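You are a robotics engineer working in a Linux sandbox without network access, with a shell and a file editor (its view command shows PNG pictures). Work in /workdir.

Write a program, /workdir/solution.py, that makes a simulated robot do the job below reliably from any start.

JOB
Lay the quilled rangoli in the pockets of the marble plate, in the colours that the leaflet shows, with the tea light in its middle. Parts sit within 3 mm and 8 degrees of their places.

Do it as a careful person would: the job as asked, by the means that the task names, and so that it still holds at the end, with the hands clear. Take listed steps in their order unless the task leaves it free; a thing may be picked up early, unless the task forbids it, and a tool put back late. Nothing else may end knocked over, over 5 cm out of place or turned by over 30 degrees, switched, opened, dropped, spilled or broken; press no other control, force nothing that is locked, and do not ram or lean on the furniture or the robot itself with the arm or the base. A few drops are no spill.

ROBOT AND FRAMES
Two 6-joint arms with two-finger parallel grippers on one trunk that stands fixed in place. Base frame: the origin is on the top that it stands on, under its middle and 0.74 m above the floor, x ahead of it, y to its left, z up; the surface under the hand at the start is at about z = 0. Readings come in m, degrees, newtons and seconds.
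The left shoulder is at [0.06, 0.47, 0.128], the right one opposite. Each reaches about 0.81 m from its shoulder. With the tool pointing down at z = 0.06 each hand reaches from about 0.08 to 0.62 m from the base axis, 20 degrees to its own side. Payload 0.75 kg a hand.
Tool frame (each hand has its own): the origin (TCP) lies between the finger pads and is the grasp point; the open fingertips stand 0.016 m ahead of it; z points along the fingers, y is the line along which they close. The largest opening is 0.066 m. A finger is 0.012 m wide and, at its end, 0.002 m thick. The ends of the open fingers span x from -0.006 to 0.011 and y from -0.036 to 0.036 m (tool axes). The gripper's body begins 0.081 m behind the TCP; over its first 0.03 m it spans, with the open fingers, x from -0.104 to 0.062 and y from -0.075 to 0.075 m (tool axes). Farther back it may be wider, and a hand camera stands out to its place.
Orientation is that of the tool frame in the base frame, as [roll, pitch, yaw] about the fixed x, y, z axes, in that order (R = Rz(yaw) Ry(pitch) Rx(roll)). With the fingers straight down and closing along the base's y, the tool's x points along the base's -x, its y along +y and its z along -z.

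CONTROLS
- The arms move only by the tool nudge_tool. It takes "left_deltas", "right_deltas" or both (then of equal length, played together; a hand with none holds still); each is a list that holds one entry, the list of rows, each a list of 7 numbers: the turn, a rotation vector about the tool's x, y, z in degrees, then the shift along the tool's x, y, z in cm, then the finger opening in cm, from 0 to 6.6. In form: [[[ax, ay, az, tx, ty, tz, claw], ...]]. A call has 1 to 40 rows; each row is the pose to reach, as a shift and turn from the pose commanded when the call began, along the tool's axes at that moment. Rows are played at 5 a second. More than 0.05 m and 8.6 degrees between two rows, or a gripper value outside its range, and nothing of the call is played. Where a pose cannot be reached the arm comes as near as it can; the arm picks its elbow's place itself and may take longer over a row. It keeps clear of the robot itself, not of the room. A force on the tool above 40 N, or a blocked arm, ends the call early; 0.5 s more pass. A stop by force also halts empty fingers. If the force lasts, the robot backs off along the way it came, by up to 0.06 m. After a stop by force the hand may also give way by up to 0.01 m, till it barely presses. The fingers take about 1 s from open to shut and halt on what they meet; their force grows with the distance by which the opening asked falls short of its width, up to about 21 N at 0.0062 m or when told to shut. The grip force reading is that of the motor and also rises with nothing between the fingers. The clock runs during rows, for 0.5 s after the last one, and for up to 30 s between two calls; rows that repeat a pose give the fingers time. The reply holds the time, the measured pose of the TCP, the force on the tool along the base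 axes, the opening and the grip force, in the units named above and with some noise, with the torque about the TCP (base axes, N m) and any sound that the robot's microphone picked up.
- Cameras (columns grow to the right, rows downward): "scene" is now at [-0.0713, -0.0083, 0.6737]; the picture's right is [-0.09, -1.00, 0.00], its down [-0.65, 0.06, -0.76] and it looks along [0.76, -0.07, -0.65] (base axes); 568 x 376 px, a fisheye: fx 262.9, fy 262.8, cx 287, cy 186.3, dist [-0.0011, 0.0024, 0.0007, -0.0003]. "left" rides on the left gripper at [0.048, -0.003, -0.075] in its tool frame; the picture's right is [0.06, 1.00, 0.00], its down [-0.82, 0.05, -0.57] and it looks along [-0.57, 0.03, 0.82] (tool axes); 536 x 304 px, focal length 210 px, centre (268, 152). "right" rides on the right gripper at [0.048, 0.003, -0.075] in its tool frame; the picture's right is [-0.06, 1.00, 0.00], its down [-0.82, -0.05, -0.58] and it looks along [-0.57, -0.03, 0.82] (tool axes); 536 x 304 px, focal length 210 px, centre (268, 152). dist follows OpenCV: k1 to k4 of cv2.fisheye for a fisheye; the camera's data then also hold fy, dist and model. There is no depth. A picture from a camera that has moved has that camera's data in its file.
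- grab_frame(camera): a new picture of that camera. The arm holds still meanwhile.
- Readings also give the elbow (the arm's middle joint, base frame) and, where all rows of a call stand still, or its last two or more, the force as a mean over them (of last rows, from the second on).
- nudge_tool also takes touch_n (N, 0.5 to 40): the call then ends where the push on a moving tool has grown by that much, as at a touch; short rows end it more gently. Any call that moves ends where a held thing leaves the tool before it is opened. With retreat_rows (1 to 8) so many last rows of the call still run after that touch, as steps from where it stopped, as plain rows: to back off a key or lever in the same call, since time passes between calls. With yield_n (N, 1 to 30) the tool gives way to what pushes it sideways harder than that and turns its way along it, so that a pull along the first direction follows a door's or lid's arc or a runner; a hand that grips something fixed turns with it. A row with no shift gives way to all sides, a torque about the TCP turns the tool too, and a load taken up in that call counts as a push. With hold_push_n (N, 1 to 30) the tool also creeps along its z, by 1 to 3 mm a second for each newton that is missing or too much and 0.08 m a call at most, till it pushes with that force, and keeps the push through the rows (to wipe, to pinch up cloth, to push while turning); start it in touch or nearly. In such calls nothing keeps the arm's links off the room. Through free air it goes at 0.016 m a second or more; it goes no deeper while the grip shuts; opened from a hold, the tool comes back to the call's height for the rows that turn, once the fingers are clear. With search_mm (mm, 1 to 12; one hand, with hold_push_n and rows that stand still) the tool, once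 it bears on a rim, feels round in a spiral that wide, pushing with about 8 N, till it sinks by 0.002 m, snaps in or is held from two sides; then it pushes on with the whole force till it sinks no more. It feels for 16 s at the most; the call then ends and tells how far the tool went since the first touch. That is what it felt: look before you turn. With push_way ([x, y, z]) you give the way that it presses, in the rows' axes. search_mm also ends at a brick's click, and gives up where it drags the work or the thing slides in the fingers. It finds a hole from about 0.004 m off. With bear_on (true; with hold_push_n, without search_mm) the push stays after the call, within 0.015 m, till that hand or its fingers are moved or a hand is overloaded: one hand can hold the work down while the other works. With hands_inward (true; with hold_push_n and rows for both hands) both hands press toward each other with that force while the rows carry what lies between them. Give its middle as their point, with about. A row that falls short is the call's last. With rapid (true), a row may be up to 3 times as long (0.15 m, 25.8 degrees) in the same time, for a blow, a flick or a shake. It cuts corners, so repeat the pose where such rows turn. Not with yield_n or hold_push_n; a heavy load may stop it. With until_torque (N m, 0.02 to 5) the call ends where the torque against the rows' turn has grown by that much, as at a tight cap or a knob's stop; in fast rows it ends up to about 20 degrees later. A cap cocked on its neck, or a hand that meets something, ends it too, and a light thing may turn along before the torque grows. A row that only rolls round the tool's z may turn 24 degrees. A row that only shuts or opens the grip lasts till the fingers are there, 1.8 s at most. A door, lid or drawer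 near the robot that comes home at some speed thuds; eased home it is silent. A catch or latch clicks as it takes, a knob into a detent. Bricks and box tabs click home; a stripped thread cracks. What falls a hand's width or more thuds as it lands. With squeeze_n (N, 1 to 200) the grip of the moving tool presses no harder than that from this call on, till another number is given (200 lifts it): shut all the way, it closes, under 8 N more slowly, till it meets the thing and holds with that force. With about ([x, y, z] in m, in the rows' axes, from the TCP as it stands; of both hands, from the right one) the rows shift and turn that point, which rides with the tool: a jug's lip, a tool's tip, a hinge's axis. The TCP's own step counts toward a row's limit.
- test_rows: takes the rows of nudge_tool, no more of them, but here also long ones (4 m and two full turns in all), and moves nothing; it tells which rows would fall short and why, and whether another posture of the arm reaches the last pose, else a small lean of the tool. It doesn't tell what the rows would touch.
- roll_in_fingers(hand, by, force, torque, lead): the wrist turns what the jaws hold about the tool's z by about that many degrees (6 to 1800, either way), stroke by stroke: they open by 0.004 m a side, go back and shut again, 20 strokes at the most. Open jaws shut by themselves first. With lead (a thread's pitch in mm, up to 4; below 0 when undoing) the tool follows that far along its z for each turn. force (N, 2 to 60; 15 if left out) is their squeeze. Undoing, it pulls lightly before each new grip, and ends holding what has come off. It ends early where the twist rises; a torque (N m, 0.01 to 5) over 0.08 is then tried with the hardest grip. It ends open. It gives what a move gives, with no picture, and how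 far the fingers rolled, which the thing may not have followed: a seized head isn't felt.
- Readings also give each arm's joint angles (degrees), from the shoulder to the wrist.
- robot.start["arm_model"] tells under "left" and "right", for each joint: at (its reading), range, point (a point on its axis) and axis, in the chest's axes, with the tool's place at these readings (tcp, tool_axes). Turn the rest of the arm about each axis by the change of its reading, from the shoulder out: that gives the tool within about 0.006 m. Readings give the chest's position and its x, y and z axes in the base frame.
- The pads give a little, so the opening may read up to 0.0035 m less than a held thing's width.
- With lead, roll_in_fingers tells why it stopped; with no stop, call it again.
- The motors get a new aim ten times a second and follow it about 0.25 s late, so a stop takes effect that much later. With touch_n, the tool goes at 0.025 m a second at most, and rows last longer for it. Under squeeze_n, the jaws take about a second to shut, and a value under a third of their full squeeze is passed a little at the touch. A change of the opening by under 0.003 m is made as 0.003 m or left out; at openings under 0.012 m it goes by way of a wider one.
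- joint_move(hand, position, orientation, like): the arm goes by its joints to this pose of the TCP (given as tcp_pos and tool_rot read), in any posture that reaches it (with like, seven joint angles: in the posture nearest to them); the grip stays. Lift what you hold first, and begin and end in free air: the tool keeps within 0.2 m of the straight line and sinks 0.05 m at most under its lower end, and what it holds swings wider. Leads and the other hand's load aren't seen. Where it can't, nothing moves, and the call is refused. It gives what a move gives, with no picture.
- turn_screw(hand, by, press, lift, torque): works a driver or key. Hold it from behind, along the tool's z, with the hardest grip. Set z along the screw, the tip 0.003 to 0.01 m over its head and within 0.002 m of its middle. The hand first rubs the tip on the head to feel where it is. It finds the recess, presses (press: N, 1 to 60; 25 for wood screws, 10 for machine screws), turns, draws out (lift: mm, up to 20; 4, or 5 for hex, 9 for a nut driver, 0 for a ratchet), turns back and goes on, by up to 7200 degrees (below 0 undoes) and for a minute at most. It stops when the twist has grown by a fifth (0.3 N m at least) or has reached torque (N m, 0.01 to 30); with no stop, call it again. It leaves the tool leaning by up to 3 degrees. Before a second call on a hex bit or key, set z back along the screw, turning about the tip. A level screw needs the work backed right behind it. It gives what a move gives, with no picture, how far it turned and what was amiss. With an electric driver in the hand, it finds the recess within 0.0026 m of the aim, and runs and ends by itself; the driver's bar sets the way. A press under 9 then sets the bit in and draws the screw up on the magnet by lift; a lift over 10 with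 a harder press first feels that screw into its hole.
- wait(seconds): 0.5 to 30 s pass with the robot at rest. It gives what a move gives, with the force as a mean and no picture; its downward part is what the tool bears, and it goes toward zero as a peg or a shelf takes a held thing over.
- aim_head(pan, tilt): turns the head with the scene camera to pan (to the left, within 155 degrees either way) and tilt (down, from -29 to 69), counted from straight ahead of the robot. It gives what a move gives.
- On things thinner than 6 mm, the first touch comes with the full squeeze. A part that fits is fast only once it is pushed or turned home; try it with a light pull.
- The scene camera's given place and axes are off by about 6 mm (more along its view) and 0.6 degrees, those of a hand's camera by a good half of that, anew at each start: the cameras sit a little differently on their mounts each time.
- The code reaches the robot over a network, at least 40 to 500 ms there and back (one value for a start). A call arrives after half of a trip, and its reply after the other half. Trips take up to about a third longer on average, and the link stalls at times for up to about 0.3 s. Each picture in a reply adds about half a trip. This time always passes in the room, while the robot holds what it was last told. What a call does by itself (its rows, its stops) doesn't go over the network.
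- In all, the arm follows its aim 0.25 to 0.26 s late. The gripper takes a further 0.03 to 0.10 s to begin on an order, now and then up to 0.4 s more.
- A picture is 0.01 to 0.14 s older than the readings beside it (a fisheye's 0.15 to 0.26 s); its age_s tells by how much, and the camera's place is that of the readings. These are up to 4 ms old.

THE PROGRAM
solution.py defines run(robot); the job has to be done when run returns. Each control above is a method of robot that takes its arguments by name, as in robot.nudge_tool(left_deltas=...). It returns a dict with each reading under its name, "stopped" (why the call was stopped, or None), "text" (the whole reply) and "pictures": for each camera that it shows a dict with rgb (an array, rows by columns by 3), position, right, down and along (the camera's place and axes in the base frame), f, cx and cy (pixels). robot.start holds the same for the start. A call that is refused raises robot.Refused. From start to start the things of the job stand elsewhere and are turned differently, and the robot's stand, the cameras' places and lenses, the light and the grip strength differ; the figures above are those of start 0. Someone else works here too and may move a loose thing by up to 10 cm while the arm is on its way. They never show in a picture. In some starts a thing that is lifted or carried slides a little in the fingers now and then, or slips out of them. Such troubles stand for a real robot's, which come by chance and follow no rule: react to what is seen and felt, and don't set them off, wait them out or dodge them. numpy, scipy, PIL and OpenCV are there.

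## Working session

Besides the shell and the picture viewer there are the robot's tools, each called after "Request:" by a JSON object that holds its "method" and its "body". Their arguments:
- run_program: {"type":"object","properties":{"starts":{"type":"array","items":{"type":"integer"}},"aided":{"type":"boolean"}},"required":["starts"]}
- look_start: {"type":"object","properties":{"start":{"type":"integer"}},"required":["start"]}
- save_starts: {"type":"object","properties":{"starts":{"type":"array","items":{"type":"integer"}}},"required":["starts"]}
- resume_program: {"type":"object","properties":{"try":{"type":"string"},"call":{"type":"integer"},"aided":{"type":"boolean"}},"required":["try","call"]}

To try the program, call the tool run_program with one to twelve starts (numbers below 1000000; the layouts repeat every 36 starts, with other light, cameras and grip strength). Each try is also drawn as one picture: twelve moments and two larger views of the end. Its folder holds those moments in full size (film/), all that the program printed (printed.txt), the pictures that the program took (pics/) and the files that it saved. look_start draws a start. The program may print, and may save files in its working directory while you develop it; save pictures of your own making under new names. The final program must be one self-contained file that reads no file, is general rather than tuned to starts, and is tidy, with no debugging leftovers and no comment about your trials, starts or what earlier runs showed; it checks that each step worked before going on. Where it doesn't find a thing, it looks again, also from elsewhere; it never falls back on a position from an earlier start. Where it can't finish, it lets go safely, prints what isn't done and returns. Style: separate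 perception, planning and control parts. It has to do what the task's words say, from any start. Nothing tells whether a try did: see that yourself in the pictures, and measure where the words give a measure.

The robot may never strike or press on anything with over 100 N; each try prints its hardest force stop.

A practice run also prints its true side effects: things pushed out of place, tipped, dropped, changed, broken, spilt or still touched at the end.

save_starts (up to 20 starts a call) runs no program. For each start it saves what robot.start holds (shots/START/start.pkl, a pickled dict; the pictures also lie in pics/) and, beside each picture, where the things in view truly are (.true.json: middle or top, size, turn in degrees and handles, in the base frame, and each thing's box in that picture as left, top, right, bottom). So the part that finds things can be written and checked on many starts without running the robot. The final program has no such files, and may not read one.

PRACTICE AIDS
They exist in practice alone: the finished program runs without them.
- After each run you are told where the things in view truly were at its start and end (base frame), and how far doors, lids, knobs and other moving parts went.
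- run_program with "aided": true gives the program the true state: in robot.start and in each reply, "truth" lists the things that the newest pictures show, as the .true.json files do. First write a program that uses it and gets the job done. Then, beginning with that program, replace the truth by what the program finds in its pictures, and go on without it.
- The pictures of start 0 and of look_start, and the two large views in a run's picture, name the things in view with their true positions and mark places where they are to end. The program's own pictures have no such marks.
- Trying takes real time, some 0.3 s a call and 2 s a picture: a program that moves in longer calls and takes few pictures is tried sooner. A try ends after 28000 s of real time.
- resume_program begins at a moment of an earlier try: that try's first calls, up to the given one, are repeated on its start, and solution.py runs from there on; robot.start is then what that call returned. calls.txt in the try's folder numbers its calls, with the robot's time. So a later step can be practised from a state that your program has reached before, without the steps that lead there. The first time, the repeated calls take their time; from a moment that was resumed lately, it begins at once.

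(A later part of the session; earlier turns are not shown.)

```bash
cd /workdir && cat src/2_perception.py
```

```text
# ---------------------------------------------------------------------------- perception

def camera_pose(picture):
    """The camera's pose as the picture reports it."""
    u, _, v = np.linalg.svd(np.array([picture[k] for k in ("right", "down", "along")]).T)
    pose = frame(picture["position"])
    pose[:3, :3] = u @ v
    return pose


class View:
    """A picture, the pose that it was taken from, and the parts of it that are hidden."""

    def __init__(self, picture, pose, white=(1, 1, 1)):
        self.pose = pose
        self.focal = np.array([picture["f"], picture.get("fy", picture["f"])])
        self.centre = np.array([picture["cx"], picture["cy"]]) - 0.5
        self.dist = picture.get("dist")
        self.raw = np.asarray(picture["rgb"], np.float32) / 255
        self.hidden = np.zeros(self.raw.shape[:2], np.uint8)
        self.balance(white)

    def balance(self, white):
        rgb = self.raw / np.array(white, np.float32)
        self.linear = rgb ** 2.2
        self.hsv = cv2.cvtColor(cv2.GaussianBlur(rgb, (0, 0), 0.8), cv2.COLOR_RGB2HSV)

    def project(self, points):
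        local = apply(inv(self.pose), points)
        if self.dist is None:
            flat = local[..., :2] / np.maximum(local[..., 2:], 0.005)
        else:
            off_axis = np.maximum(norm(local[..., :2], axis=-1, keepdims=True), 1e-9)
            angle = np.arctan2(off_axis, local[..., 2:])
            bent = angle * np.polyval([*self.dist[::-1], 1], angle ** 2)
            flat = local[..., :2] / off_axis * bent
        return flat * self.focal + self.centre

    def sample(self, image, pixels, outside=0.0):
        return cv2.remap(image.astype(np.float32), pixels.astype(np.float32), None,
                         cv2.INTER_LINEAR, borderValue=(outside,) * 4)

    def visible(self, pixels):
        return self.sample(self.hidden, pixels.reshape(-1, pixels.shape[-2], 2), 1) == 0

    def hide(self, points, margin):
        """Mark what lies behind a convex body as hidden, with a margin in pixels."""
        hull = cv2.convexHull(self.project(points).round().astype(np.int32))
        cv2.fillConvexPoly(self.hidden, hull, 1)
        cv2.polylines(self.hidden, [hull], True, 1, 2 * margin)

    def hide_part(self, kind, pose):
        self.hide(apply(pose, corners(KINDS[kind].shape)), 3)

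    def hide_fingers(self, tool, opening):
        finger = np.array([[11, 0, 16], [-4, 0, 16], [-4, 0, -62], [19.5, 95, -34], [5, 95, -66]])
        for side in (1, -1):
            self.hide(apply(tool, (finger * MM + [0, opening / 2, 0]) * [1, side, 1]), 3)

    def colour(self, kind):
        """Mask of the pixels that have the colour of this kind of part."""
        hue, saturation, value = cv2.split(self.hsv)
        if kind == "tea light":
            around = cv2.dilate(value * (saturation < 0.25), np.ones((31, 31)))
            bright = value > np.maximum(0.72 * around, 0.6 * np.percentile(value, 95))
            mask = bright & (saturation < 0.22)
        else:
            low, high = KINDS[kind].hue
            mask = ((hue - low) % 360 < high - low) & (saturation > KINDS[kind].saturation)
            mask &= value > 0.1
        return cv2.morphologyEx(mask.astype(np.uint8), cv2.MORPH_CLOSE, np.ones((3, 3)))


class Chart:
    """A square patch of a level plane, on which a view is redrawn as seen from above."""

    def __init__(self, view, middle, z, half, step):
        self.view, self.step = view, step
        ticks = np.arange(-round(half / step), round(half / step) + 1) * step
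        x, y = np.meshgrid(middle[0] + ticks, middle[1] + ticks)
        self.points = np.dstack([x, y, np.full(x.shape, z)])
        self.pixels = view.project(self.points)
        self.seen = view.visible(self.pixels)

    def draw(self, image):
        return self.view.sample(image, self.pixels)

    def stencil(self, half, polygons):
        """A template of convex polygons, each given as (points, value)."""
        size = round(half / self.step)
        image = np.zeros((2 * size + 1,) * 2, np.float32)
        for points, value in polygons:
            hull = cv2.convexHull(((points[:, :2] / self.step + size) * 16).astype(np.int32))
            cv2.fillConvexPoly(image, hull, value, shift=4)
        return image

    def match(self, field, template, yaws):
        """Score and pose at which template(yaw) fits a field of +1 and -1 best."""
        field = (field * self.seen).astype(np.float32)
        found = []
        for yaw in yaws:
            image = template(yaw)
            scores = cv2.matchTemplate(field, image / abs(image).sum(), cv2.TM_CCORR)
            _, score, _, (column, row) = cv2.minMaxLoc(scores)
            middle = len(image) // 2
            found.append((score, level(*self.points[row + middle, column + middle], yaw)))
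        return max(found, key=lambda entry: entry[0])


def corners(shape):
    return np.vstack([shape.outline.points, shape.outline.points + [0, 0, shape.height]])


def find_edges(view, image, pixels, normals, reach):
    """Offset and strength of the steepest rise of the image along each normal."""
    steps = np.arange(-reach - 1.5, reach + 1.6, 0.5)
    profile = view.sample(image, pixels[:, None] + steps[:, None] * normals[:, None], np.nan)
    slope = np.nan_to_num(profile[:, 2:] - profile[:, :-2])
    peak, rows = np.argmax(slope[:, 1:-1], 1) + 1, np.arange(len(pixels))
    before, at, after = (slope[rows, peak + k] for k in (-1, 0, 1))
    fraction = 0.5 * (before - after) / np.minimum(before - 2 * at + after, -1e-9)
    return steps[peak + 1] + 0.5 * np.clip(fraction, -1, 1), at


# `information` is what the edges alone tell about the pose; `share` is the part of the visible
# edge points, `count` in all, that lay where the fit puts them; `swell` is how many pixels
# farther out than the outline they lay on the whole, as blur makes them do.
Fit = namedtuple("Fit", "pose information count share swell")
EDGE_NOISE = 0.5           # pixels, with an allowance for errors that neighbours share


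def fit_edges(view, image, edges, start, covariance, reaches, blur):
    """Refine a pose until the object's edges(pose) lie on rises of the image."""
    pose, swell, prior = start, 0.0, np.eye(7) / blur ** 2
    prior[:6, :6] = inv(covariance)
    for reach in reaches:
        points, normals = edges(pose)
        pixels = view.project(apply(pose, points))
        along = view.project(apply(pose, points + 1e-4 * np.cross([0, 0, 1], normals))) - pixels
        across = np.c_[along[:, 1], -along[:, 0]] / np.maximum(norm(along, axis=1), 1e-9)[:, None]
        outward = view.project(apply(pose, points + 1e-4 * normals)) - pixels
        across *= np.sign((outward * across).sum(1))[:, None]
        pixels += swell * across
        seen = view.visible(pixels + 2 * across)[0] & view.visible(pixels - 2 * across)[0]
        if seen.sum() < 10:
            return Fit(start, np.zeros((6, 6)), 0, 0.0, 0.0)
        points, pixels, across = points[seen], pixels[seen], across[seen]
        offsets, strength = find_edges(view, image, pixels, across, reach)
        targets = pixels + offsets[:, None] * across
        strong = strength > max(0.15 * np.percentile(strength, 70), 1e-3)
        for _ in range(3):
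            local = apply(inv(view.pose) @ pose, points)
            misses = ((targets - view.project(apply(pose, points))) * across).sum(1) - swell
            gradient = np.c_[across, -(across * local[:, :2]).sum(1) / local[:, 2]]
            gradient = gradient * view.focal[0] / local[:, 2:] @ (inv(view.pose) @ pose)[:3, :3]
            rows = np.c_[gradient, np.cross(points, gradient), np.ones(len(points))]
            weights = strong / (1 + (4 * misses / reach) ** 2) / EDGE_NOISE ** 2
            normal = rows.T @ (rows * weights[:, None]) + prior
            pull = rows.T @ (weights * misses) - prior @ np.r_[twist(inv(start) @ pose), swell]
            step = np.linalg.solve(normal, pull)
            pose, swell = pose @ frame(step[:3], step[3:6]), swell + step[6]
    good = strong & (abs(misses) < 0.9)
    view.dbg = getattr(view, 'dbg', []) + [(view.project(apply(pose, points)), targets, good)]  #D
    information = (normal - prior)[:6, :6] - np.outer(normal[6, :6], normal[6, :6]) / normal[6, 6]
    return Fit(pose, information, int(good.sum()), good.mean(), swell)


def match_plate(view, near, span):
    """Rough pose of the plate within `span` of a point, up to sixths of a turn, and its score."""
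    half = PLATE_RADIUS + 12 * MM
    chart = Chart(view, near, PLATE_TOP, span + half, 3 * MM)
    grey = cv2.GaussianBlur(view.raw.min(2), (0, 0), 0.7)
    drawn = chart.draw(grey)
    marble = np.maximum(cv2.dilate(drawn, np.ones((15, 15))), 0.75 * np.percentile(grey, 98))

    def template(yaw):
        holes = [(apply(level(yaw=yaw) @ pocket.mouth, pocket.edge.points), -1.5)
                 for pocket in POCKETS if pocket.edge]
        discs = [(PLATE_RIM.points * 1.08, -1), (PLATE_RIM.points, 0.6)]
        return cv2.GaussianBlur(chart.stencil(half, discs + holes), (0, 0), 1)

    field = np.clip((drawn / marble - 0.76) / 0.08, -1, 1)
    return chart.match(field, template, np.arange(-30, 30, 2) * DEG)


def fit_plate(view, start, covariance, filled, reaches):
    """Exact pose of the plate from its rim and its empty pockets."""
    empty = [pocket for pocket in POCKETS if pocket.edge and pocket not in filled]
    points = np.vstack([PLATE_RIM.points] + [apply(p.mouth, p.edge.points) for p in empty])
    normals = np.vstack([-PLATE_RIM.normals] + [p.edge.normals @ p.mouth[:3, :3].T for p in empty])
    return fit_edges(view, view.linear.min(2), lambda pose: (points, normals),
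                     start, covariance, reaches, 0.2)


def marble_colour(view, plate):
    """The colour in which a camera shows the plate's white, scaled to a green of 1."""
    chart = Chart(view, plate[:2, 3], PLATE_TOP, 0.085, 4 * MM)
    colours = chart.draw(view.raw)[chart.seen]
    white = np.median(colours[colours.min(1) >= np.median(colours.min(1))], axis=0)
    return white / white[1]


def match_part(view, kind, mask, near, span):
    """The best match of a part's silhouette with a colour mask, within `span` of a point."""
    shape = KINDS[kind].shape
    eye = view.pose[:3, 3] - near
    half = norm(shape.outline.points, axis=1).max() + shape.height * norm(eye[:2]) / eye[2] + 0.01
    chart = Chart(view, near, near[2], span + half, 1.25 * MM)

    def shadow(points):
        return eye + (points - eye) * eye[2] / (eye[2] - points[:, 2:])

    def template(yaw):
        inside = chart.stencil(half, [(shadow(apply(level(yaw=yaw), corners(shape))), 1)])
        ring = cv2.dilate(inside, cv2.getStructuringElement(cv2.MORPH_ELLIPSE, (7, 7))) - inside
        if shape is LIGHT:
            top = shape.outline.points + [0, 0, shape.height]
            inside = chart.stencil(half, [(shadow(top), 1), (shadow(FLAME), 0)])
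        return inside / inside.sum() - 0.6 * ring / ring.sum()

    yaws = np.arange(0, max(shape.period, DEG), 9 * DEG)
    drawn = chart.draw(mask)
    if shape is not LIGHT:
        drawn = cv2.morphologyEx(drawn, cv2.MORPH_CLOSE, np.ones((3, 3)))
    score, pose = chart.match(2 * drawn - 1, template, yaws)
    if shape is LIGHT and not flame_seen(view, pose):
        score = 0.0
    return Part(kind, pose, score)


def flame_seen(view, pose):
    pixel = view.project(apply(pose, [[[0, 0, 22 * MM]]]))
    hue, saturation, _ = view.sample(view.hsv, pixel)[0, 0]
    return 15 < hue < 55 and saturation > 0.25


def find_parts(view, kind, z=2 * MM):
    """Everything on the table that looks like a part of this kind."""
    shape, mask = KINDS[kind].shape, view.colour(kind)
    chart = Chart(view, view.pose[:2, 3], z + shape.height / 2, 1.5 * view.pose[2, 3], 2 * MM)
    blobs = (chart.draw(mask) > 0.5) & chart.seen
    _, _, stats, middles = cv2.connectedComponentsWithStats(blobs.astype(np.uint8))
    footprint = cv2.contourArea(shape.outline.points[:, :2].astype(np.float32)) / chart.step ** 2
    parts = []
    for (_, _, width, height, area), middle in zip(stats[1:], middles[1:]):
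        if 0.4 * footprint < area < 6 * footprint:
            near = np.r_[chart.points[round(middle[1]), round(middle[0]), :2], z]
            parts.append(match_part(view, kind, mask, near, max(width, height) * chart.step / 2))
    return [part for part in parts if part.score > 0.35]


def part_contrast(view, kind, pose):
    """An image that rises across the part's outline, however the part itself is shaded."""
    body = np.zeros(view.hidden.shape, np.uint8)
    pixels = view.project(apply(pose, corners(KINDS[kind].shape)))
    cv2.fillConvexPoly(body, cv2.convexHull(pixels.astype(np.int32)), 1)
    own = view.hsv[(body & view.colour(kind)) > 0]
    if len(own) < 30:
        return np.zeros(body.shape, np.float32)
    hue, saturation, _ = cv2.split(view.hsv)
    own_hue = KINDS[kind].hue[0] + np.median((own[:, 0] - KINDS[kind].hue[0]) % 360)
    likeness = saturation * np.clip(1.2 - abs(wrap(hue - own_hue, 360)) / 30, 0, 1)
    likeness = cv2.morphologyEx(likeness.astype(np.float32), cv2.MORPH_CLOSE, np.ones((3, 3)))
    return -cv2.GaussianBlur(np.minimum(likeness, np.percentile(own[:, 1], 25)), (0, 0), 0.7)


def fit_part(view, kind, start, covariance, reaches=(6, 4, 2.5, 2, 2), sunk=0.0):
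    """Exact pose of a part from its silhouette; `sunk` is how deep it stands in a pocket."""
    shape = KINDS[kind].shape
    points, normals = shape.outline
    if shape is not LIGHT:
        image = part_contrast(view, kind, start)
    elif start[2, 3] > PLATE_TOP + 2 * MM:       # white against the red holder
        image = np.minimum(view.hsv[..., 1], 0.55)
    else:                                        # on a grey tray only its top stands out
        image, sunk = -view.linear.min(2), shape.height

    def silhouette(pose):
        facing = ((apply(inv(pose), view.pose[:3, 3]) - points) * normals).sum(1) > 0
        return points + np.where(facing, sunk, shape.height)[:, None] * [0, 0, 1], normals

    return fit_edges(view, image, silhouette, start, covariance, reaches, 1.2)


def seat_error(view, kind, found, seat):
    """How far a part's top seems to lie from where it would if the part were seated."""
    shape = KINDS[kind].shape
    top = shape.outline.points + [0, 0, shape.height]
    shifts = view.project(apply(found, top)) - view.project(apply(seat, top))
    return norm(shifts, axis=1).max() * apply(inv(view.pose) @ seat, top)[:, 2].mean() / view.focal[0]


def colour_share(view, kind, pose):
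    """The share of the visible top of a part at this pose that has the part's colour."""
    shape = KINDS[kind].shape
    rings = np.vstack([shape.outline.points * scale for scale in (0.6, 0.75, 0.9)])
    pixels = view.project(apply(pose, rings + [0, 0, shape.height]))
    seen = view.visible(pixels)[0]
    return view.sample(view.colour(kind), pixels[None])[0][seen].mean() if seen.mean() > 0.6 else np.nan


def surfaces(view):
    """Masks of the bare table, which is wood or mat, and of what is grey like the trays."""
    hue, saturation, _ = cv2.split(view.hsv)
    table = (abs(saturation - 0.33) < 0.18) & ((abs(hue - 36) < 10) | (abs(hue - 160) < 22))
    return table, ~table & (saturation < 0.25)


def ground_under(view, part):
    """Height of what a loose part stands on, the table or a tray."""
    points, normals = KINDS[part.kind].shape.outline
    around = np.vstack([points + gap * MM * normals for gap in (3, 6)])
    pixels = view.project(apply(part.pose, around))
    table, tray = (view.sample(mask, pixels[None])[0] @ view.visible(pixels)[0]
                   for mask in surfaces(view))
    return 0.0 if table > tray else TRAY_FLOOR


def crowd_around(view, part):
    """The points near a loose part that are not the flat ground it stands on."""
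    ground = part.pose[2, 3]
    view.hide_part(part.kind, part.pose)
    chart = Chart(view, part.pose[:2, 3], ground + 10 * MM, 60 * MM, MM)

    def solid(mask):
        return cv2.morphologyEx((mask & chart.seen).astype(np.uint8), cv2.MORPH_OPEN, np.ones((3, 3)))

    table, grey = (chart.draw(mask) > 0.5 for mask in surfaces(view))
    if ground < TRAY_FLOOR / 2:
        taken = solid(~table)
    elif ground < 2 * TRAY_FLOOR:
        rim = cv2.dilate(solid(table), cv2.getStructuringElement(cv2.MORPH_ELLIPSE, (11, 11)))
        taken = solid(~grey) | rim
    else:
        taken = solid(~grey & ~table)
    return chart.points[taken > 0]


def is_bare(view, spot, radius):
    """Whether the table is seen to be bare around a spot."""
    chart = Chart(view, spot, 0, radius, 3 * MM)
    return (chart.draw(surfaces(view)[0]) * chart.seen).mean() > 0.96


def find_leaflet(view, plate):
    """Pose of the middle of the leaflet's foot, x pointing away, and its half width."""
    chart = Chart(view, plate[:2, 3] + [0.2, 0], 0, 0.36, 2.5 * MM)
    _, saturation, value = cv2.split(chart.draw(view.hsv))
    off_plate = norm(chart.points[..., :2] - plate[:2, 3], axis=2) > PLATE_RADIUS + 14 * MM
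    paper = (saturation < 0.14) & (value > 0.6 * np.percentile(value[~off_plate], 80))
    foot = off_plate & (chart.points[..., 0] > plate[0, 3])
    foot &= np.roll(saturation > 0.2, 3, 1) & ~np.roll(paper, 1, 1)
    for ahead in range(5):
        foot &= np.roll(paper, -ahead, 1)
    points, best = chart.points[foot], []
    for yaw in np.arange(-25, 25.1, 0.5) * DEG:
        depths = points @ [np.cos(yaw), np.sin(yaw), 0]
        for depth in depths[::4]:
            line = points[abs(depths - depth) < 3 * MM]
            if len(line) > len(best):
                best, pose = line, level(yaw=yaw)
    if len(best) < 40:
        return None
    local = apply(inv(pose), best)
    low, high = np.percentile(local[:, 1], (1, 99))
    middle = level(np.median(local[:, 0]) - chart.step, (low + high) / 2)
    return pose @ middle, max((high - low) / 2, LEAFLET_WIDTH - (high - low) / 2)


def leaflet_corners(foot, half_width):
    top = LEAFLET_HEIGHT * np.tan(LEAFLET_LEAN), LEAFLET_HEIGHT
    return apply(foot, [(x, y, z) for x, z in ((0, 0), top) for y in (-half_width, half_width)])
```

```bash
cd /workdir && cat src/3_arm.py src/4_planning.py src/5_control.py
```

```text
# ----------------------------------------------------------------------- the arm's model

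JOINTS = [0, 1, 3, 4, 5, 6]        # the third of the seven readings has no joint behind it


def read_pose(reply, hand):
    roll, pitch, yaw = np.array(reply[hand + "_tool_rot"]) * DEG
    return (frame(reply[hand + "_tcp_pos"], (0, 0, yaw))
            @ frame(turn=(0, pitch, 0)) @ frame(turn=(roll, 0, 0)))


def screws(axes, points, pose):
    """How a pose moves, along its own axes, per turn about each of the given lines."""
    shifts = np.cross(axes, pose[:3, 3] - points)
    return np.hstack([shifts @ pose[:3, :3], axes @ pose[:3, :3]]).T


class Chain:
    """Kinematics of one arm, with the errors of its joint readings and its camera's mount."""

    def __init__(self, start, hand):
        model, chest = start["arm_model"][hand], np.array(start["chest position"])
        self.home = np.array(model["at"])[JOINTS] * DEG
        self.limits = np.array(model["range"])[JOINTS] * DEG
        self.points = np.array(model["point"])[JOINTS] + chest
        self.axes = np.array(model["axis"])[JOINTS]
        self.axes /= norm(self.axes, axis=1, keepdims=True)
        self.tool = frame(model["tcp"] + chest)
        u, _, v = np.linalg.svd(np.array(model["tool_axes"]).T)
        self.tool[:3, :3] = u @ v
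        self.shoulder = self.points[1]
        self.wrist = apply(inv(self.tool), self.points[4])
        self.mount = inv(read_pose(start, hand)) @ camera_pose(start["pictures"][hand])
        self.errors = np.zeros(12)

    def lines(self, joints):
        """The tool's pose, and the axis and a point of each joint."""
        turn, shift, axes, points = np.eye(3), np.zeros(3), [], []
        for axis, point, angle in zip(self.axes, self.points, joints - self.home):
            axes.append(turn @ axis)
            points.append(turn @ point + shift)
            turn = turn @ cv2.Rodrigues(axis * angle)[0]
            shift = points[-1] - turn @ point
        moved = np.eye(4)
        moved[:3, :3], moved[:3, 3] = turn, shift
        return moved @ self.tool, np.array(axes), np.array(points)

    def pose(self, joints):
        return self.lines(joints)[0]

    def stretch(self, pose):
        """Distance from the shoulder to the wrist."""
        return norm(apply(pose, self.wrist) - self.shoulder)

    def solve(self, pose, near=None):
        """Joint angles for a pose, next to the given ones or else with the least wrist roll."""
        if near is None:
            joints = self.home.copy()
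            wanted, now = (apply(p, self.wrist) - self.shoulder for p in (pose, self.tool))
            joints[0] += self.axes[0, 2] * wrap(np.arctan2(*wanted[1::-1]) - np.arctan2(*now[1::-1]))
            joints[5] += np.sign(self.axes[5, 2]) * (yaw_of(pose) - yaw_of(self.pose(joints)))
        else:
            joints = near.copy()
        for _ in range(25):
            reached, axes, points = self.lines(joints)
            step = np.linalg.solve(screws(axes, points, reached), twist(inv(reached) @ pose))
            joints += step / max(1, abs(step).max() / 0.4)
            if abs(step).max() < 1e-3:
                break
        return wrap(joints) if near is None else joints

    def true_joints(self, readings):
        return readings + self.errors[:6]

    def camera(self, readings):
        mount = self.mount @ frame(self.errors[6:9], self.errors[9:])
        return self.pose(self.true_joints(readings)) @ mount

    def sensitivity(self, readings, thing):
        """How a thing seems to move, along its own axes, per unit of each of the errors."""
        _, axes, points = self.lines(self.true_joints(readings))
        camera = self.camera(readings)
        turns = screws(camera[:3, :3].T, camera[:3, 3], thing)
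        return -np.hstack([screws(axes, points, thing), np.vstack([turns[3:], 0 * turns[3:]]), turns])


# One view of the plate: the arm, its joint readings, the plate's pose in the camera's frame.
Sighting = namedtuple("Sighting", "chain readings plate information")
ERROR_SPREAD = np.r_[[2.5 * DEG] * 6, 3 * MM, 3 * MM, 7 * MM, [0.4 * DEG] * 3]
MODEL_NOISE = spread(0.25 * MM, 0.3 * MM, 0.08 * DEG, 0.08 * DEG)


def calibrate(chains, sightings, first_guess):
    """Fit the errors of both arms to their sightings; gives the plate's pose and the worst miss."""
    prior = np.r_[ERROR_SPREAD, ERROR_SPREAD, 12 * MM, 12 * MM, 2 * DEG] ** -2.0
    state = np.r_[chains[0].errors, chains[1].errors, 0, 0, 0]
    for robust in [0] * 4 + [1] * 4:
        plate = first_guess @ level(state[24], state[25], 0, state[26])
        normal, pull, worst = np.diag(prior), -prior * state, 0.0
        for sighting in sightings:
            first = 12 * chains.index(sighting.chain)
            rows = np.zeros((6, 27))
            rows[:, first:first + 12] = sighting.chain.sensitivity(sighting.readings, plate)
            rows[[0, 1, 5], [24, 25, 26]] = 1
            miss = twist(inv(plate) @ sighting.chain.camera(sighting.readings) @ sighting.plate)
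            weight = inv(inv(sighting.information) + MODEL_NOISE)
            weight /= 1 + robust * miss @ weight @ miss / 50
            normal += rows.T @ weight @ rows
            pull += rows.T @ weight @ miss
            worst = max(worst, norm(miss[:2]))
        state += np.linalg.solve(normal, pull)
        chains[0].errors, chains[1].errors = state[:12].copy(), state[12:24].copy()
    return plate, worst


# ------------------------------------------------------------------------------ planning

DOWN = np.diag([-1.0, 1.0, -1.0, 1.0])      # fingers down, the camera on the robot's side
PADS = np.array([3, 0, 12]) * MM            # the point of the tool that grips
TIPS = np.array([3, 0, 16]) * MM
MAX_STRETCH = 0.592
CLEARANCE = 12 * MM
CARRY = 60 * MM                             # height of a carried part's underside
LEANS = np.array([0, 8, -8, 15, -15, 21, -21, 27, -27]) * DEG
OPEN = 66 * MM
FINGER_ROOM = 8.5 * MM                      # what a finger needs beside a part
WALL_BEHIND, WALL_BESIDE = 0.22, 0.81       # room for the hands, from the leaflet's foot


def hand_points():
    """Points on the hand: fingers, their carriers, rail, camera, bracket and wrist."""
    boxes = [((-6, 11), 36, (16, 16)), ((-6, 24), 48, (-20, -20)), ((-10, 38), 62, (-52, -52)),
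             ((-35, 35), 75, (-70, -112)), ((40, 66), 28, (-62, -115)),
             ((-104, -40), 28, (-81, -81)), ((-130, -40), 28, (-120, -165)),
             ((-45, 45), 45, (-160, -240))]
    return np.array([(x, y, z) for xs, half, zs in boxes for x in np.linspace(*xs, 3)
                     for y in np.linspace(-half, half, 5) for z in set(zs)]) * MM


HAND = hand_points()


def tool_at(point, yaw, lean, tool_point=PADS):
    """The tool pose that puts a point of the tool at a place; it leans about its closing line."""
    return level(*point, yaw) @ DOWN @ frame(turn=(0, lean, 0)) @ frame(-np.asarray(tool_point))


def grip_on(pose, shape, turn, lean):
    """The tool pose that grips a part across its width."""
    height = shape.grip + 5 * MM * abs(np.sin(lean))
    return tool_at(pose[:3, 3] + [0, 0, height], yaw_of(pose) + turn, lean)


def raised(pose, height):
    return level(z=height) @ pose


def turns_for(shape, pocket=None):
    """The ways round in which the hand can hold a part, loose or in its pocket."""
    if shape.period:
        return np.array([0, np.pi])
    if pocket is not None and shape is COIL:
        return np.array([0, 25, -25, 180, 155, -155]) * DEG
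    return np.arange(0, 360, 30) * DEG


def room_beside(part, turn):
    """The free width beside a loose part, where the fingers go down at this turn."""
    if part.crowd is None:
        return np.inf
    along, across, _ = apply(inv(part.pose @ level(yaw=turn)), part.crowd).T
    return abs(across[abs(along) < 9 * MM]).min(initial=np.inf) - KINDS[part.kind].shape.width / 2


def way_out(part):
    """The short shift that takes a part farthest from what crowds it."""
    points = apply(part.pose, KINDS[part.kind].shape.outline.points[::4])[:, None, :2]

    def gap(shift):
        return sum(norm(points + share * shift - part.crowd[::3, :2], axis=2).min() for share in (0.5, 1))

    angles = np.arange(0, 360, 20) * DEG
    return level(*max(16 * MM * np.c_[np.cos(angles), np.sin(angles)], key=gap))


# How a part gets from one pose to another: the hand's turn on it at either end and its lean.
Move = namedtuple("Move", "cost hand pick_turn place_turn lean")


class Planner:
    """Knows what the arms can reach and what they have to keep clear of."""

    def __init__(self, chains):
        self.chains = chains
        self.leaflet = None
        self.known = {}

    def set_leaflet(self, leaflet):
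        self.leaflet, self.known = leaflet, {}

    def clearance(self, tool):
        points = apply(tool, HAND)
        foot, half_width = self.leaflet
        x, y, z = apply(inv(foot), points).T
        front = z * np.sin(LEAFLET_LEAN) - x * np.cos(LEAFLET_LEAN)
        leaflet = np.max([front, abs(y) - half_width, z - LEAFLET_HEIGHT], axis=0)
        neck = norm(points[:, :2], axis=1) - 0.05
        shoulders = np.hypot(points[:, 0] - 0.06, abs(points[:, 1]) - 0.47) - 0.085
        table = points[HAND[:, 2] < -0.05, 2] - 0.03
        walls = np.minimum(WALL_BEHIND - x, WALL_BESIDE - abs(points[:, 1] - foot[1, 3]))
        return np.concatenate([leaflet, neck, shoulders, table, walls]).min()

    def in_work_area(self, point):
        """Whether a part may lie at this point: on the table, and not behind the leaflet."""
        foot, half_width = self.leaflet
        x, y, _ = apply(inv(foot), point)
        return point[0] > 0.03 and abs(y) < 0.74 and x < (0.14 if abs(y) > half_width else 0)

    def pose_cost(self, hand, tool):
        """How awkward a pose is; infinite if it is out of reach or too near to something."""
        chain = self.chains[hand]
        stretch = chain.stretch(tool)
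        gap = self.clearance(tool) if stretch < MAX_STRETCH else 0
        if gap < CLEARANCE:
            return np.inf
        joints = chain.solve(tool)
        margin = np.minimum(joints - chain.limits[:, 0], chain.limits[:, 1] - joints).min()
        if margin < 12 * DEG:
            return np.inf
        return (max(0, (stretch - 0.55) / 0.025) ** 2 + max(0, (0.035 - gap) / 0.012) ** 2
                + max(0, (35 * DEG - margin) / (15 * DEG)) ** 2 + 0.15 * joints[5] ** 2)

    def grip_cost(self, hand, pose, shape, turn, lean):
        key = (hand, id(shape), *np.round([*pose[:3, 3], yaw_of(pose) + turn, lean], 4))
            tool = grip_on(pose, shape, turn, lean)
            reachable = self.chains[hand].stretch(raised(tool, 25 * MM)) < MAX_STRETCH
            self.known[key] = self.pose_cost(hand, tool) if reachable else np.inf

    def move(self, part, goal, pocket=None, hands=("left", "right")):
        """The easiest way for one hand to take a part to the goal; its cost may be infinite."""
        shape = KINDS[part.kind].shape
        best = Move(np.inf, None, 0, 0, 0)
        picks = [(turn, np.interp(room_beside(part, turn) - FINGER_ROOM, (0, MM, 6 * MM), (8, 2, 0)))
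                 for turn in turns_for(shape)]
        for hand in hands:
            for lean in LEANS:
                lean_cost = (lean / (11 * DEG)) ** 2
                if lean_cost >= best.cost:
                    break
                places = [(self.grip_cost(hand, goal, shape, turn, lean), turn)
                          for turn in turns_for(shape, pocket)]
                if min(places)[0] == np.inf:
                    continue
                for turn, cramped in picks:
                    pick_cost = self.grip_cost(hand, part.pose, shape, turn, lean) + cramped
                    for place_cost, place_turn in places:
                        cost = lean_cost + pick_cost + place_cost
                        if cost < best.cost and (shape is not PETAL or turn == place_turn):
                            best = Move(cost, hand, turn, place_turn, lean)
        return best

    def assign(self, parts, pockets, plate):
        """The part, pocket and move to begin with, out of the best pairing of them all."""
        moves = [[self.move(part, plate @ pocket.seat, pocket) for pocket in pockets]
                 for part in parts]
        count = min(len(parts), len(pockets))
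        pairings = ([*zip(range(count), order)] for order in permutations(range(len(pockets)), count))
        pairs = min(pairings, key=lambda pairs: sum(min(moves[i][j].cost, 25) for i, j in pairs))
        i, j = min(pairs, key=lambda pair: (moves[pair[0]][pair[1]].hand or "~",
                                            moves[pair[0]][pair[1]].cost))
        return parts[i], pockets[j], moves[i][j]

    def relay(self, part, pocket, plate, spots):
        """A free spot and the move to it, from which a hand can take the part to its pocket."""
        best, goal = Move(np.inf, None, 0, 0, 0), None
        yaws = np.arange(0, KINDS[part.kind].shape.period or 1, 60 * DEG)
        for spot in spots:
            for yaw in yaws:
                between = part._replace(pose=level(*spot, 0, yaw))
                first = self.move(part, between.pose)
                if first.cost < best.cost:
                    cost = first.cost + self.move(between, plate @ pocket.seat, pocket).cost
                    if cost < best.cost:
                        best, goal = first._replace(cost=cost), between.pose
        return goal, best

    def parking(self, hand):
        return tool_at((0.27, self.chains[hand].shoulder[1] * 0.95, 0.22), 0, 0)

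    def within_reach(self, hand, tool, margin=CLEARANCE):
        """The pose, drawn toward the parking place and turned as far as need be."""
        way = self.parking(hand)[:2, 3] - tool[:2, 3]
        for shift in np.arange(0, norm(way), 8 * MM):
            for turn in np.array([0, 15, -15]) * DEG:
                pose = level(*(way / norm(way) * shift)) @ tool
                pose[:3, :3] = level(yaw=turn)[:3, :3] @ pose[:3, :3]
                if self.pose_cost(hand, pose) < np.inf and self.clearance(pose) > margin:
                    return pose
        return self.parking(hand)

    def viewpoint(self, hand, target, distance, yaw, lean, margin=30 * MM):
        """A pose from which the hand's camera sees the target just over the fingertips."""
        ahead = np.array([0.048, 0, -0.075]) + distance * np.array([-0.276, 0, 0.961])
        return self.within_reach(hand, tool_at(target, yaw, lean, ahead), margin)

    def route(self, hand, joints, goal):
        """Joint angles that lead to the goal without coming near to anything."""
        chain = self.chains[hand]
        start, end = chain.pose(joints), chain.solve(goal)
        floor = min(start[2, 3], goal[2, 3]) - 8 * MM
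        needed = min(25 * MM, self.clearance(start), self.clearance(goal)) - 3 * MM

        def margin(path):
            poses = [chain.pose(q) for a, b in zip([joints] + path, path)
                     for q in np.linspace(a, b, int(abs(b - a).max() / (8 * DEG)) + 6)]
            return min(min(self.clearance(pose) - needed, pose[2, 3] - floor) for pose in poses)

        def detours():
            yield [end]
            hub = np.array([0.27, 0.5 * chain.shoulder[1], max(start[2, 3], goal[2, 3]) + 0.02])
            for share in (0.15, 0.3, 0.6, 1):
                first, second = (frame(share * (hub - pose[:3, 3])) @ pose for pose in (start, goal))
                yield [chain.solve(first, joints), chain.solve(second, end), end]

        tried = []
        for path in detours():
            tried.append((margin(path), path))
            if tried[-1][0] >= 0:
                break
        return max(tried, key=lambda entry: entry[0])[1]


# ------------------------------------------------------------------------------- control

ROW_SHIFT, ROW_TURN, MAX_ROWS = 28 * MM, 8 * DEG, 36
STILL = 3                  # rows after which the hand has come to rest
SQUEEZE = 12.0             # newtons


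class Interrupted(Exception):
    """A move ended early: the hand met something or lost what it held."""


class Arm:
    """Moves one arm to true poses in spite of its joints' offsets and friction."""

    def __init__(self, robot, hand, chain):
        self.robot, self.hand, self.chain = robot, hand, chain
        self.white = np.ones(3)
        self.claw = OPEN
        self.take_readings(robot.start)
        self.aim = chain.solve(frame(robot.start[hand + "_tcp_pos"]) @ DOWN, self.readings)
        self.sag = self.readings - self.aim

    def take_readings(self, reply):
        near = np.array(reply[self.hand + "_joint angles"])[JOINTS] * DEG
        self.readings = self.chain.solve(read_pose(reply, self.hand), near)
        self.opening = reply[self.hand + "_grip_width"]

    @property
    def joints(self):
        return self.chain.true_joints(self.readings)

    @property
    def pose(self):
        return self.chain.pose(self.joints)

    def load(self, joints):
        """How far beyond a middling reach the hand is; the shoulder sags and sticks with it."""
        return norm(self.chain.pose(joints)[:2, 3] - self.chain.shoulder[:2]) - 0.33

    def slack(self, joints):
        """Somewhat less than how far each joint trails its aim."""
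        return np.array([0.06, 0.48 + 1.4 * max(self.load(joints), -0.1), 0.2, 0.06, 0.08, 0.08]) * DEG

    def follow(self, path, rest=0, touching=False):
        """Pass through these true joint angles, leading each joint by its slack.

        In free air, what the joints then trail by tells how far they sag.
        """
        before, joints = self.readings, self.joints
        way = np.clip((self.aim - self.readings + self.sag) / self.slack(joints), -1, 1)
        load, aims = self.load(joints), [self.aim]
        for goal in path:
            way = np.where(abs(goal - joints) > 0.03 * DEG, np.sign(goal - joints), way)
            sag = self.sag + [0, 4 * DEG * (self.load(goal) - load), 0, 0, 0, 0]
            lead = way * self.slack(goal) - sag
            aims += self.rows_between(aims[-1], goal - self.chain.errors[:6] + lead)
            joints = goal
        self.play(aims[1:] + [aims[-1]] * rest)
        if not touching:
            lag, slack = self.readings - self.aim, self.slack(self.joints)
            self.sag = np.where(way * (self.readings - before) > 0.5 * DEG, lag + way * slack,
                                np.clip(sag, lag - slack, lag + slack))

    def rows_between(self, start, end):
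        """Aims from start to end in steps that a row allows, slowing toward the end."""
        count = 1
        while True:
            shares = np.linspace(0, 1, count + 1)
            aims = start + (shares + 0.5 * shares ** 2 * (1 - shares))[:, None] * (end - start)
            poses = [self.chain.pose(aim) for aim in aims]
            steps = np.array([twist(inv(a) @ b) for a, b in zip(poses, poses[1:])])
            excess = max(norm(steps[:, :3], axis=1).max() / ROW_SHIFT,
                         norm(steps[:, 3:], axis=1).max() / ROW_TURN)
            if excess <= 1:
                return list(aims[1:])
            count = int(count * excess) + 1

    def play(self, aims, **options):
        while aims:
            origin, rows = inv(self.chain.pose(self.aim)), []
            for aim in aims[:MAX_ROWS]:
                step = twist(origin @ self.chain.pose(aim))
                if norm(step[3:]) > 160 * DEG:
                    break
                rows.append([*(step[3:] / DEG).tolist(), *(step[:3] * 100).tolist(), round(self.claw * 100, 3)])
            reply = self.robot.nudge_tool(**{self.hand + "_deltas": [rows]}, **options)
            self.take_readings(reply)
            self.aim, aims = aims[len(rows) - 1], aims[len(rows):]
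            if reply["stopped"]:
                self.aim = self.readings
                raise Interrupted(reply["stopped"])

    def trace(self, poses, rest=0, touching=False):
        """Pass through poses that lie close together."""
        path = [self.joints]
        for pose in poses:
            path.append(self.chain.solve(pose, path[-1]))
        self.follow(path[1:], rest, touching)

    def line(self, goal, rest=0, touching=False):
        """Go straight to a pose."""
        step = twist(inv(self.pose) @ goal)
        count = int(max(norm(step[:3]) / 0.014, norm(step[3:]) / (6 * DEG))) + 1
        shares = np.arange(1, count + 1) / count
        self.trace([self.pose @ frame(s * step[:3], s * step[3:]) for s in shares], rest, touching)

    def settle(self, goal, across, up, tries=4):
        """Go to a pose and correct until the hand is near enough; False if it is held up."""
        for attempt in range(tries):
            self.line(goal, STILL)
            miss = self.pose[:3, 3] - goal[:3, 3]
            log('    settle', miss * 1000)  #D
            if attempt and miss[2] > up + 1.5 * MM:
                return False
            if norm(miss[:2]) < across and abs(miss[2]) < up:
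                break
        return True

    def set_claw(self, opening):
        self.claw = min(opening, OPEN)
        self.play([self.aim], squeeze_n=SQUEEZE)

    def holds(self, shape):
        """Whether the shut fingers stand as far apart as this shape is wide."""
        return self.claw == 0 and -3.5 * MM < self.opening - shape.width < 1.2 * MM

    def anchor(self):
        """In free air, command an absolute pose, so that the aim is known exactly again."""
        pose = self.chain.pose(self.aim)
        turn = pose[:3, :3]
        angles = np.array([np.arctan2(turn[2, 1], turn[2, 2]), -np.arcsin(turn[2, 0]), yaw_of(pose)])
        try:
            self.take_readings(self.robot.joint_move(
                hand=self.hand, position=pose[:3, 3].tolist(), orientation=(angles / DEG).tolist(),
                like=np.insert(self.aim / DEG, 2, 0).tolist()))
        except self.robot.Refused:
            return
        self.sag = self.readings - self.aim

    def look(self):
        """A view from the hand's camera; the hand has to be at rest."""
        picture = self.robot.grab_frame(camera=self.hand)["pictures"][self.hand]
        view = View(picture, self.chain.camera(self.readings), self.white)
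        view.hide_fingers(self.pose, self.opening)
        VIEWS.append(view)  #D
        return view
```

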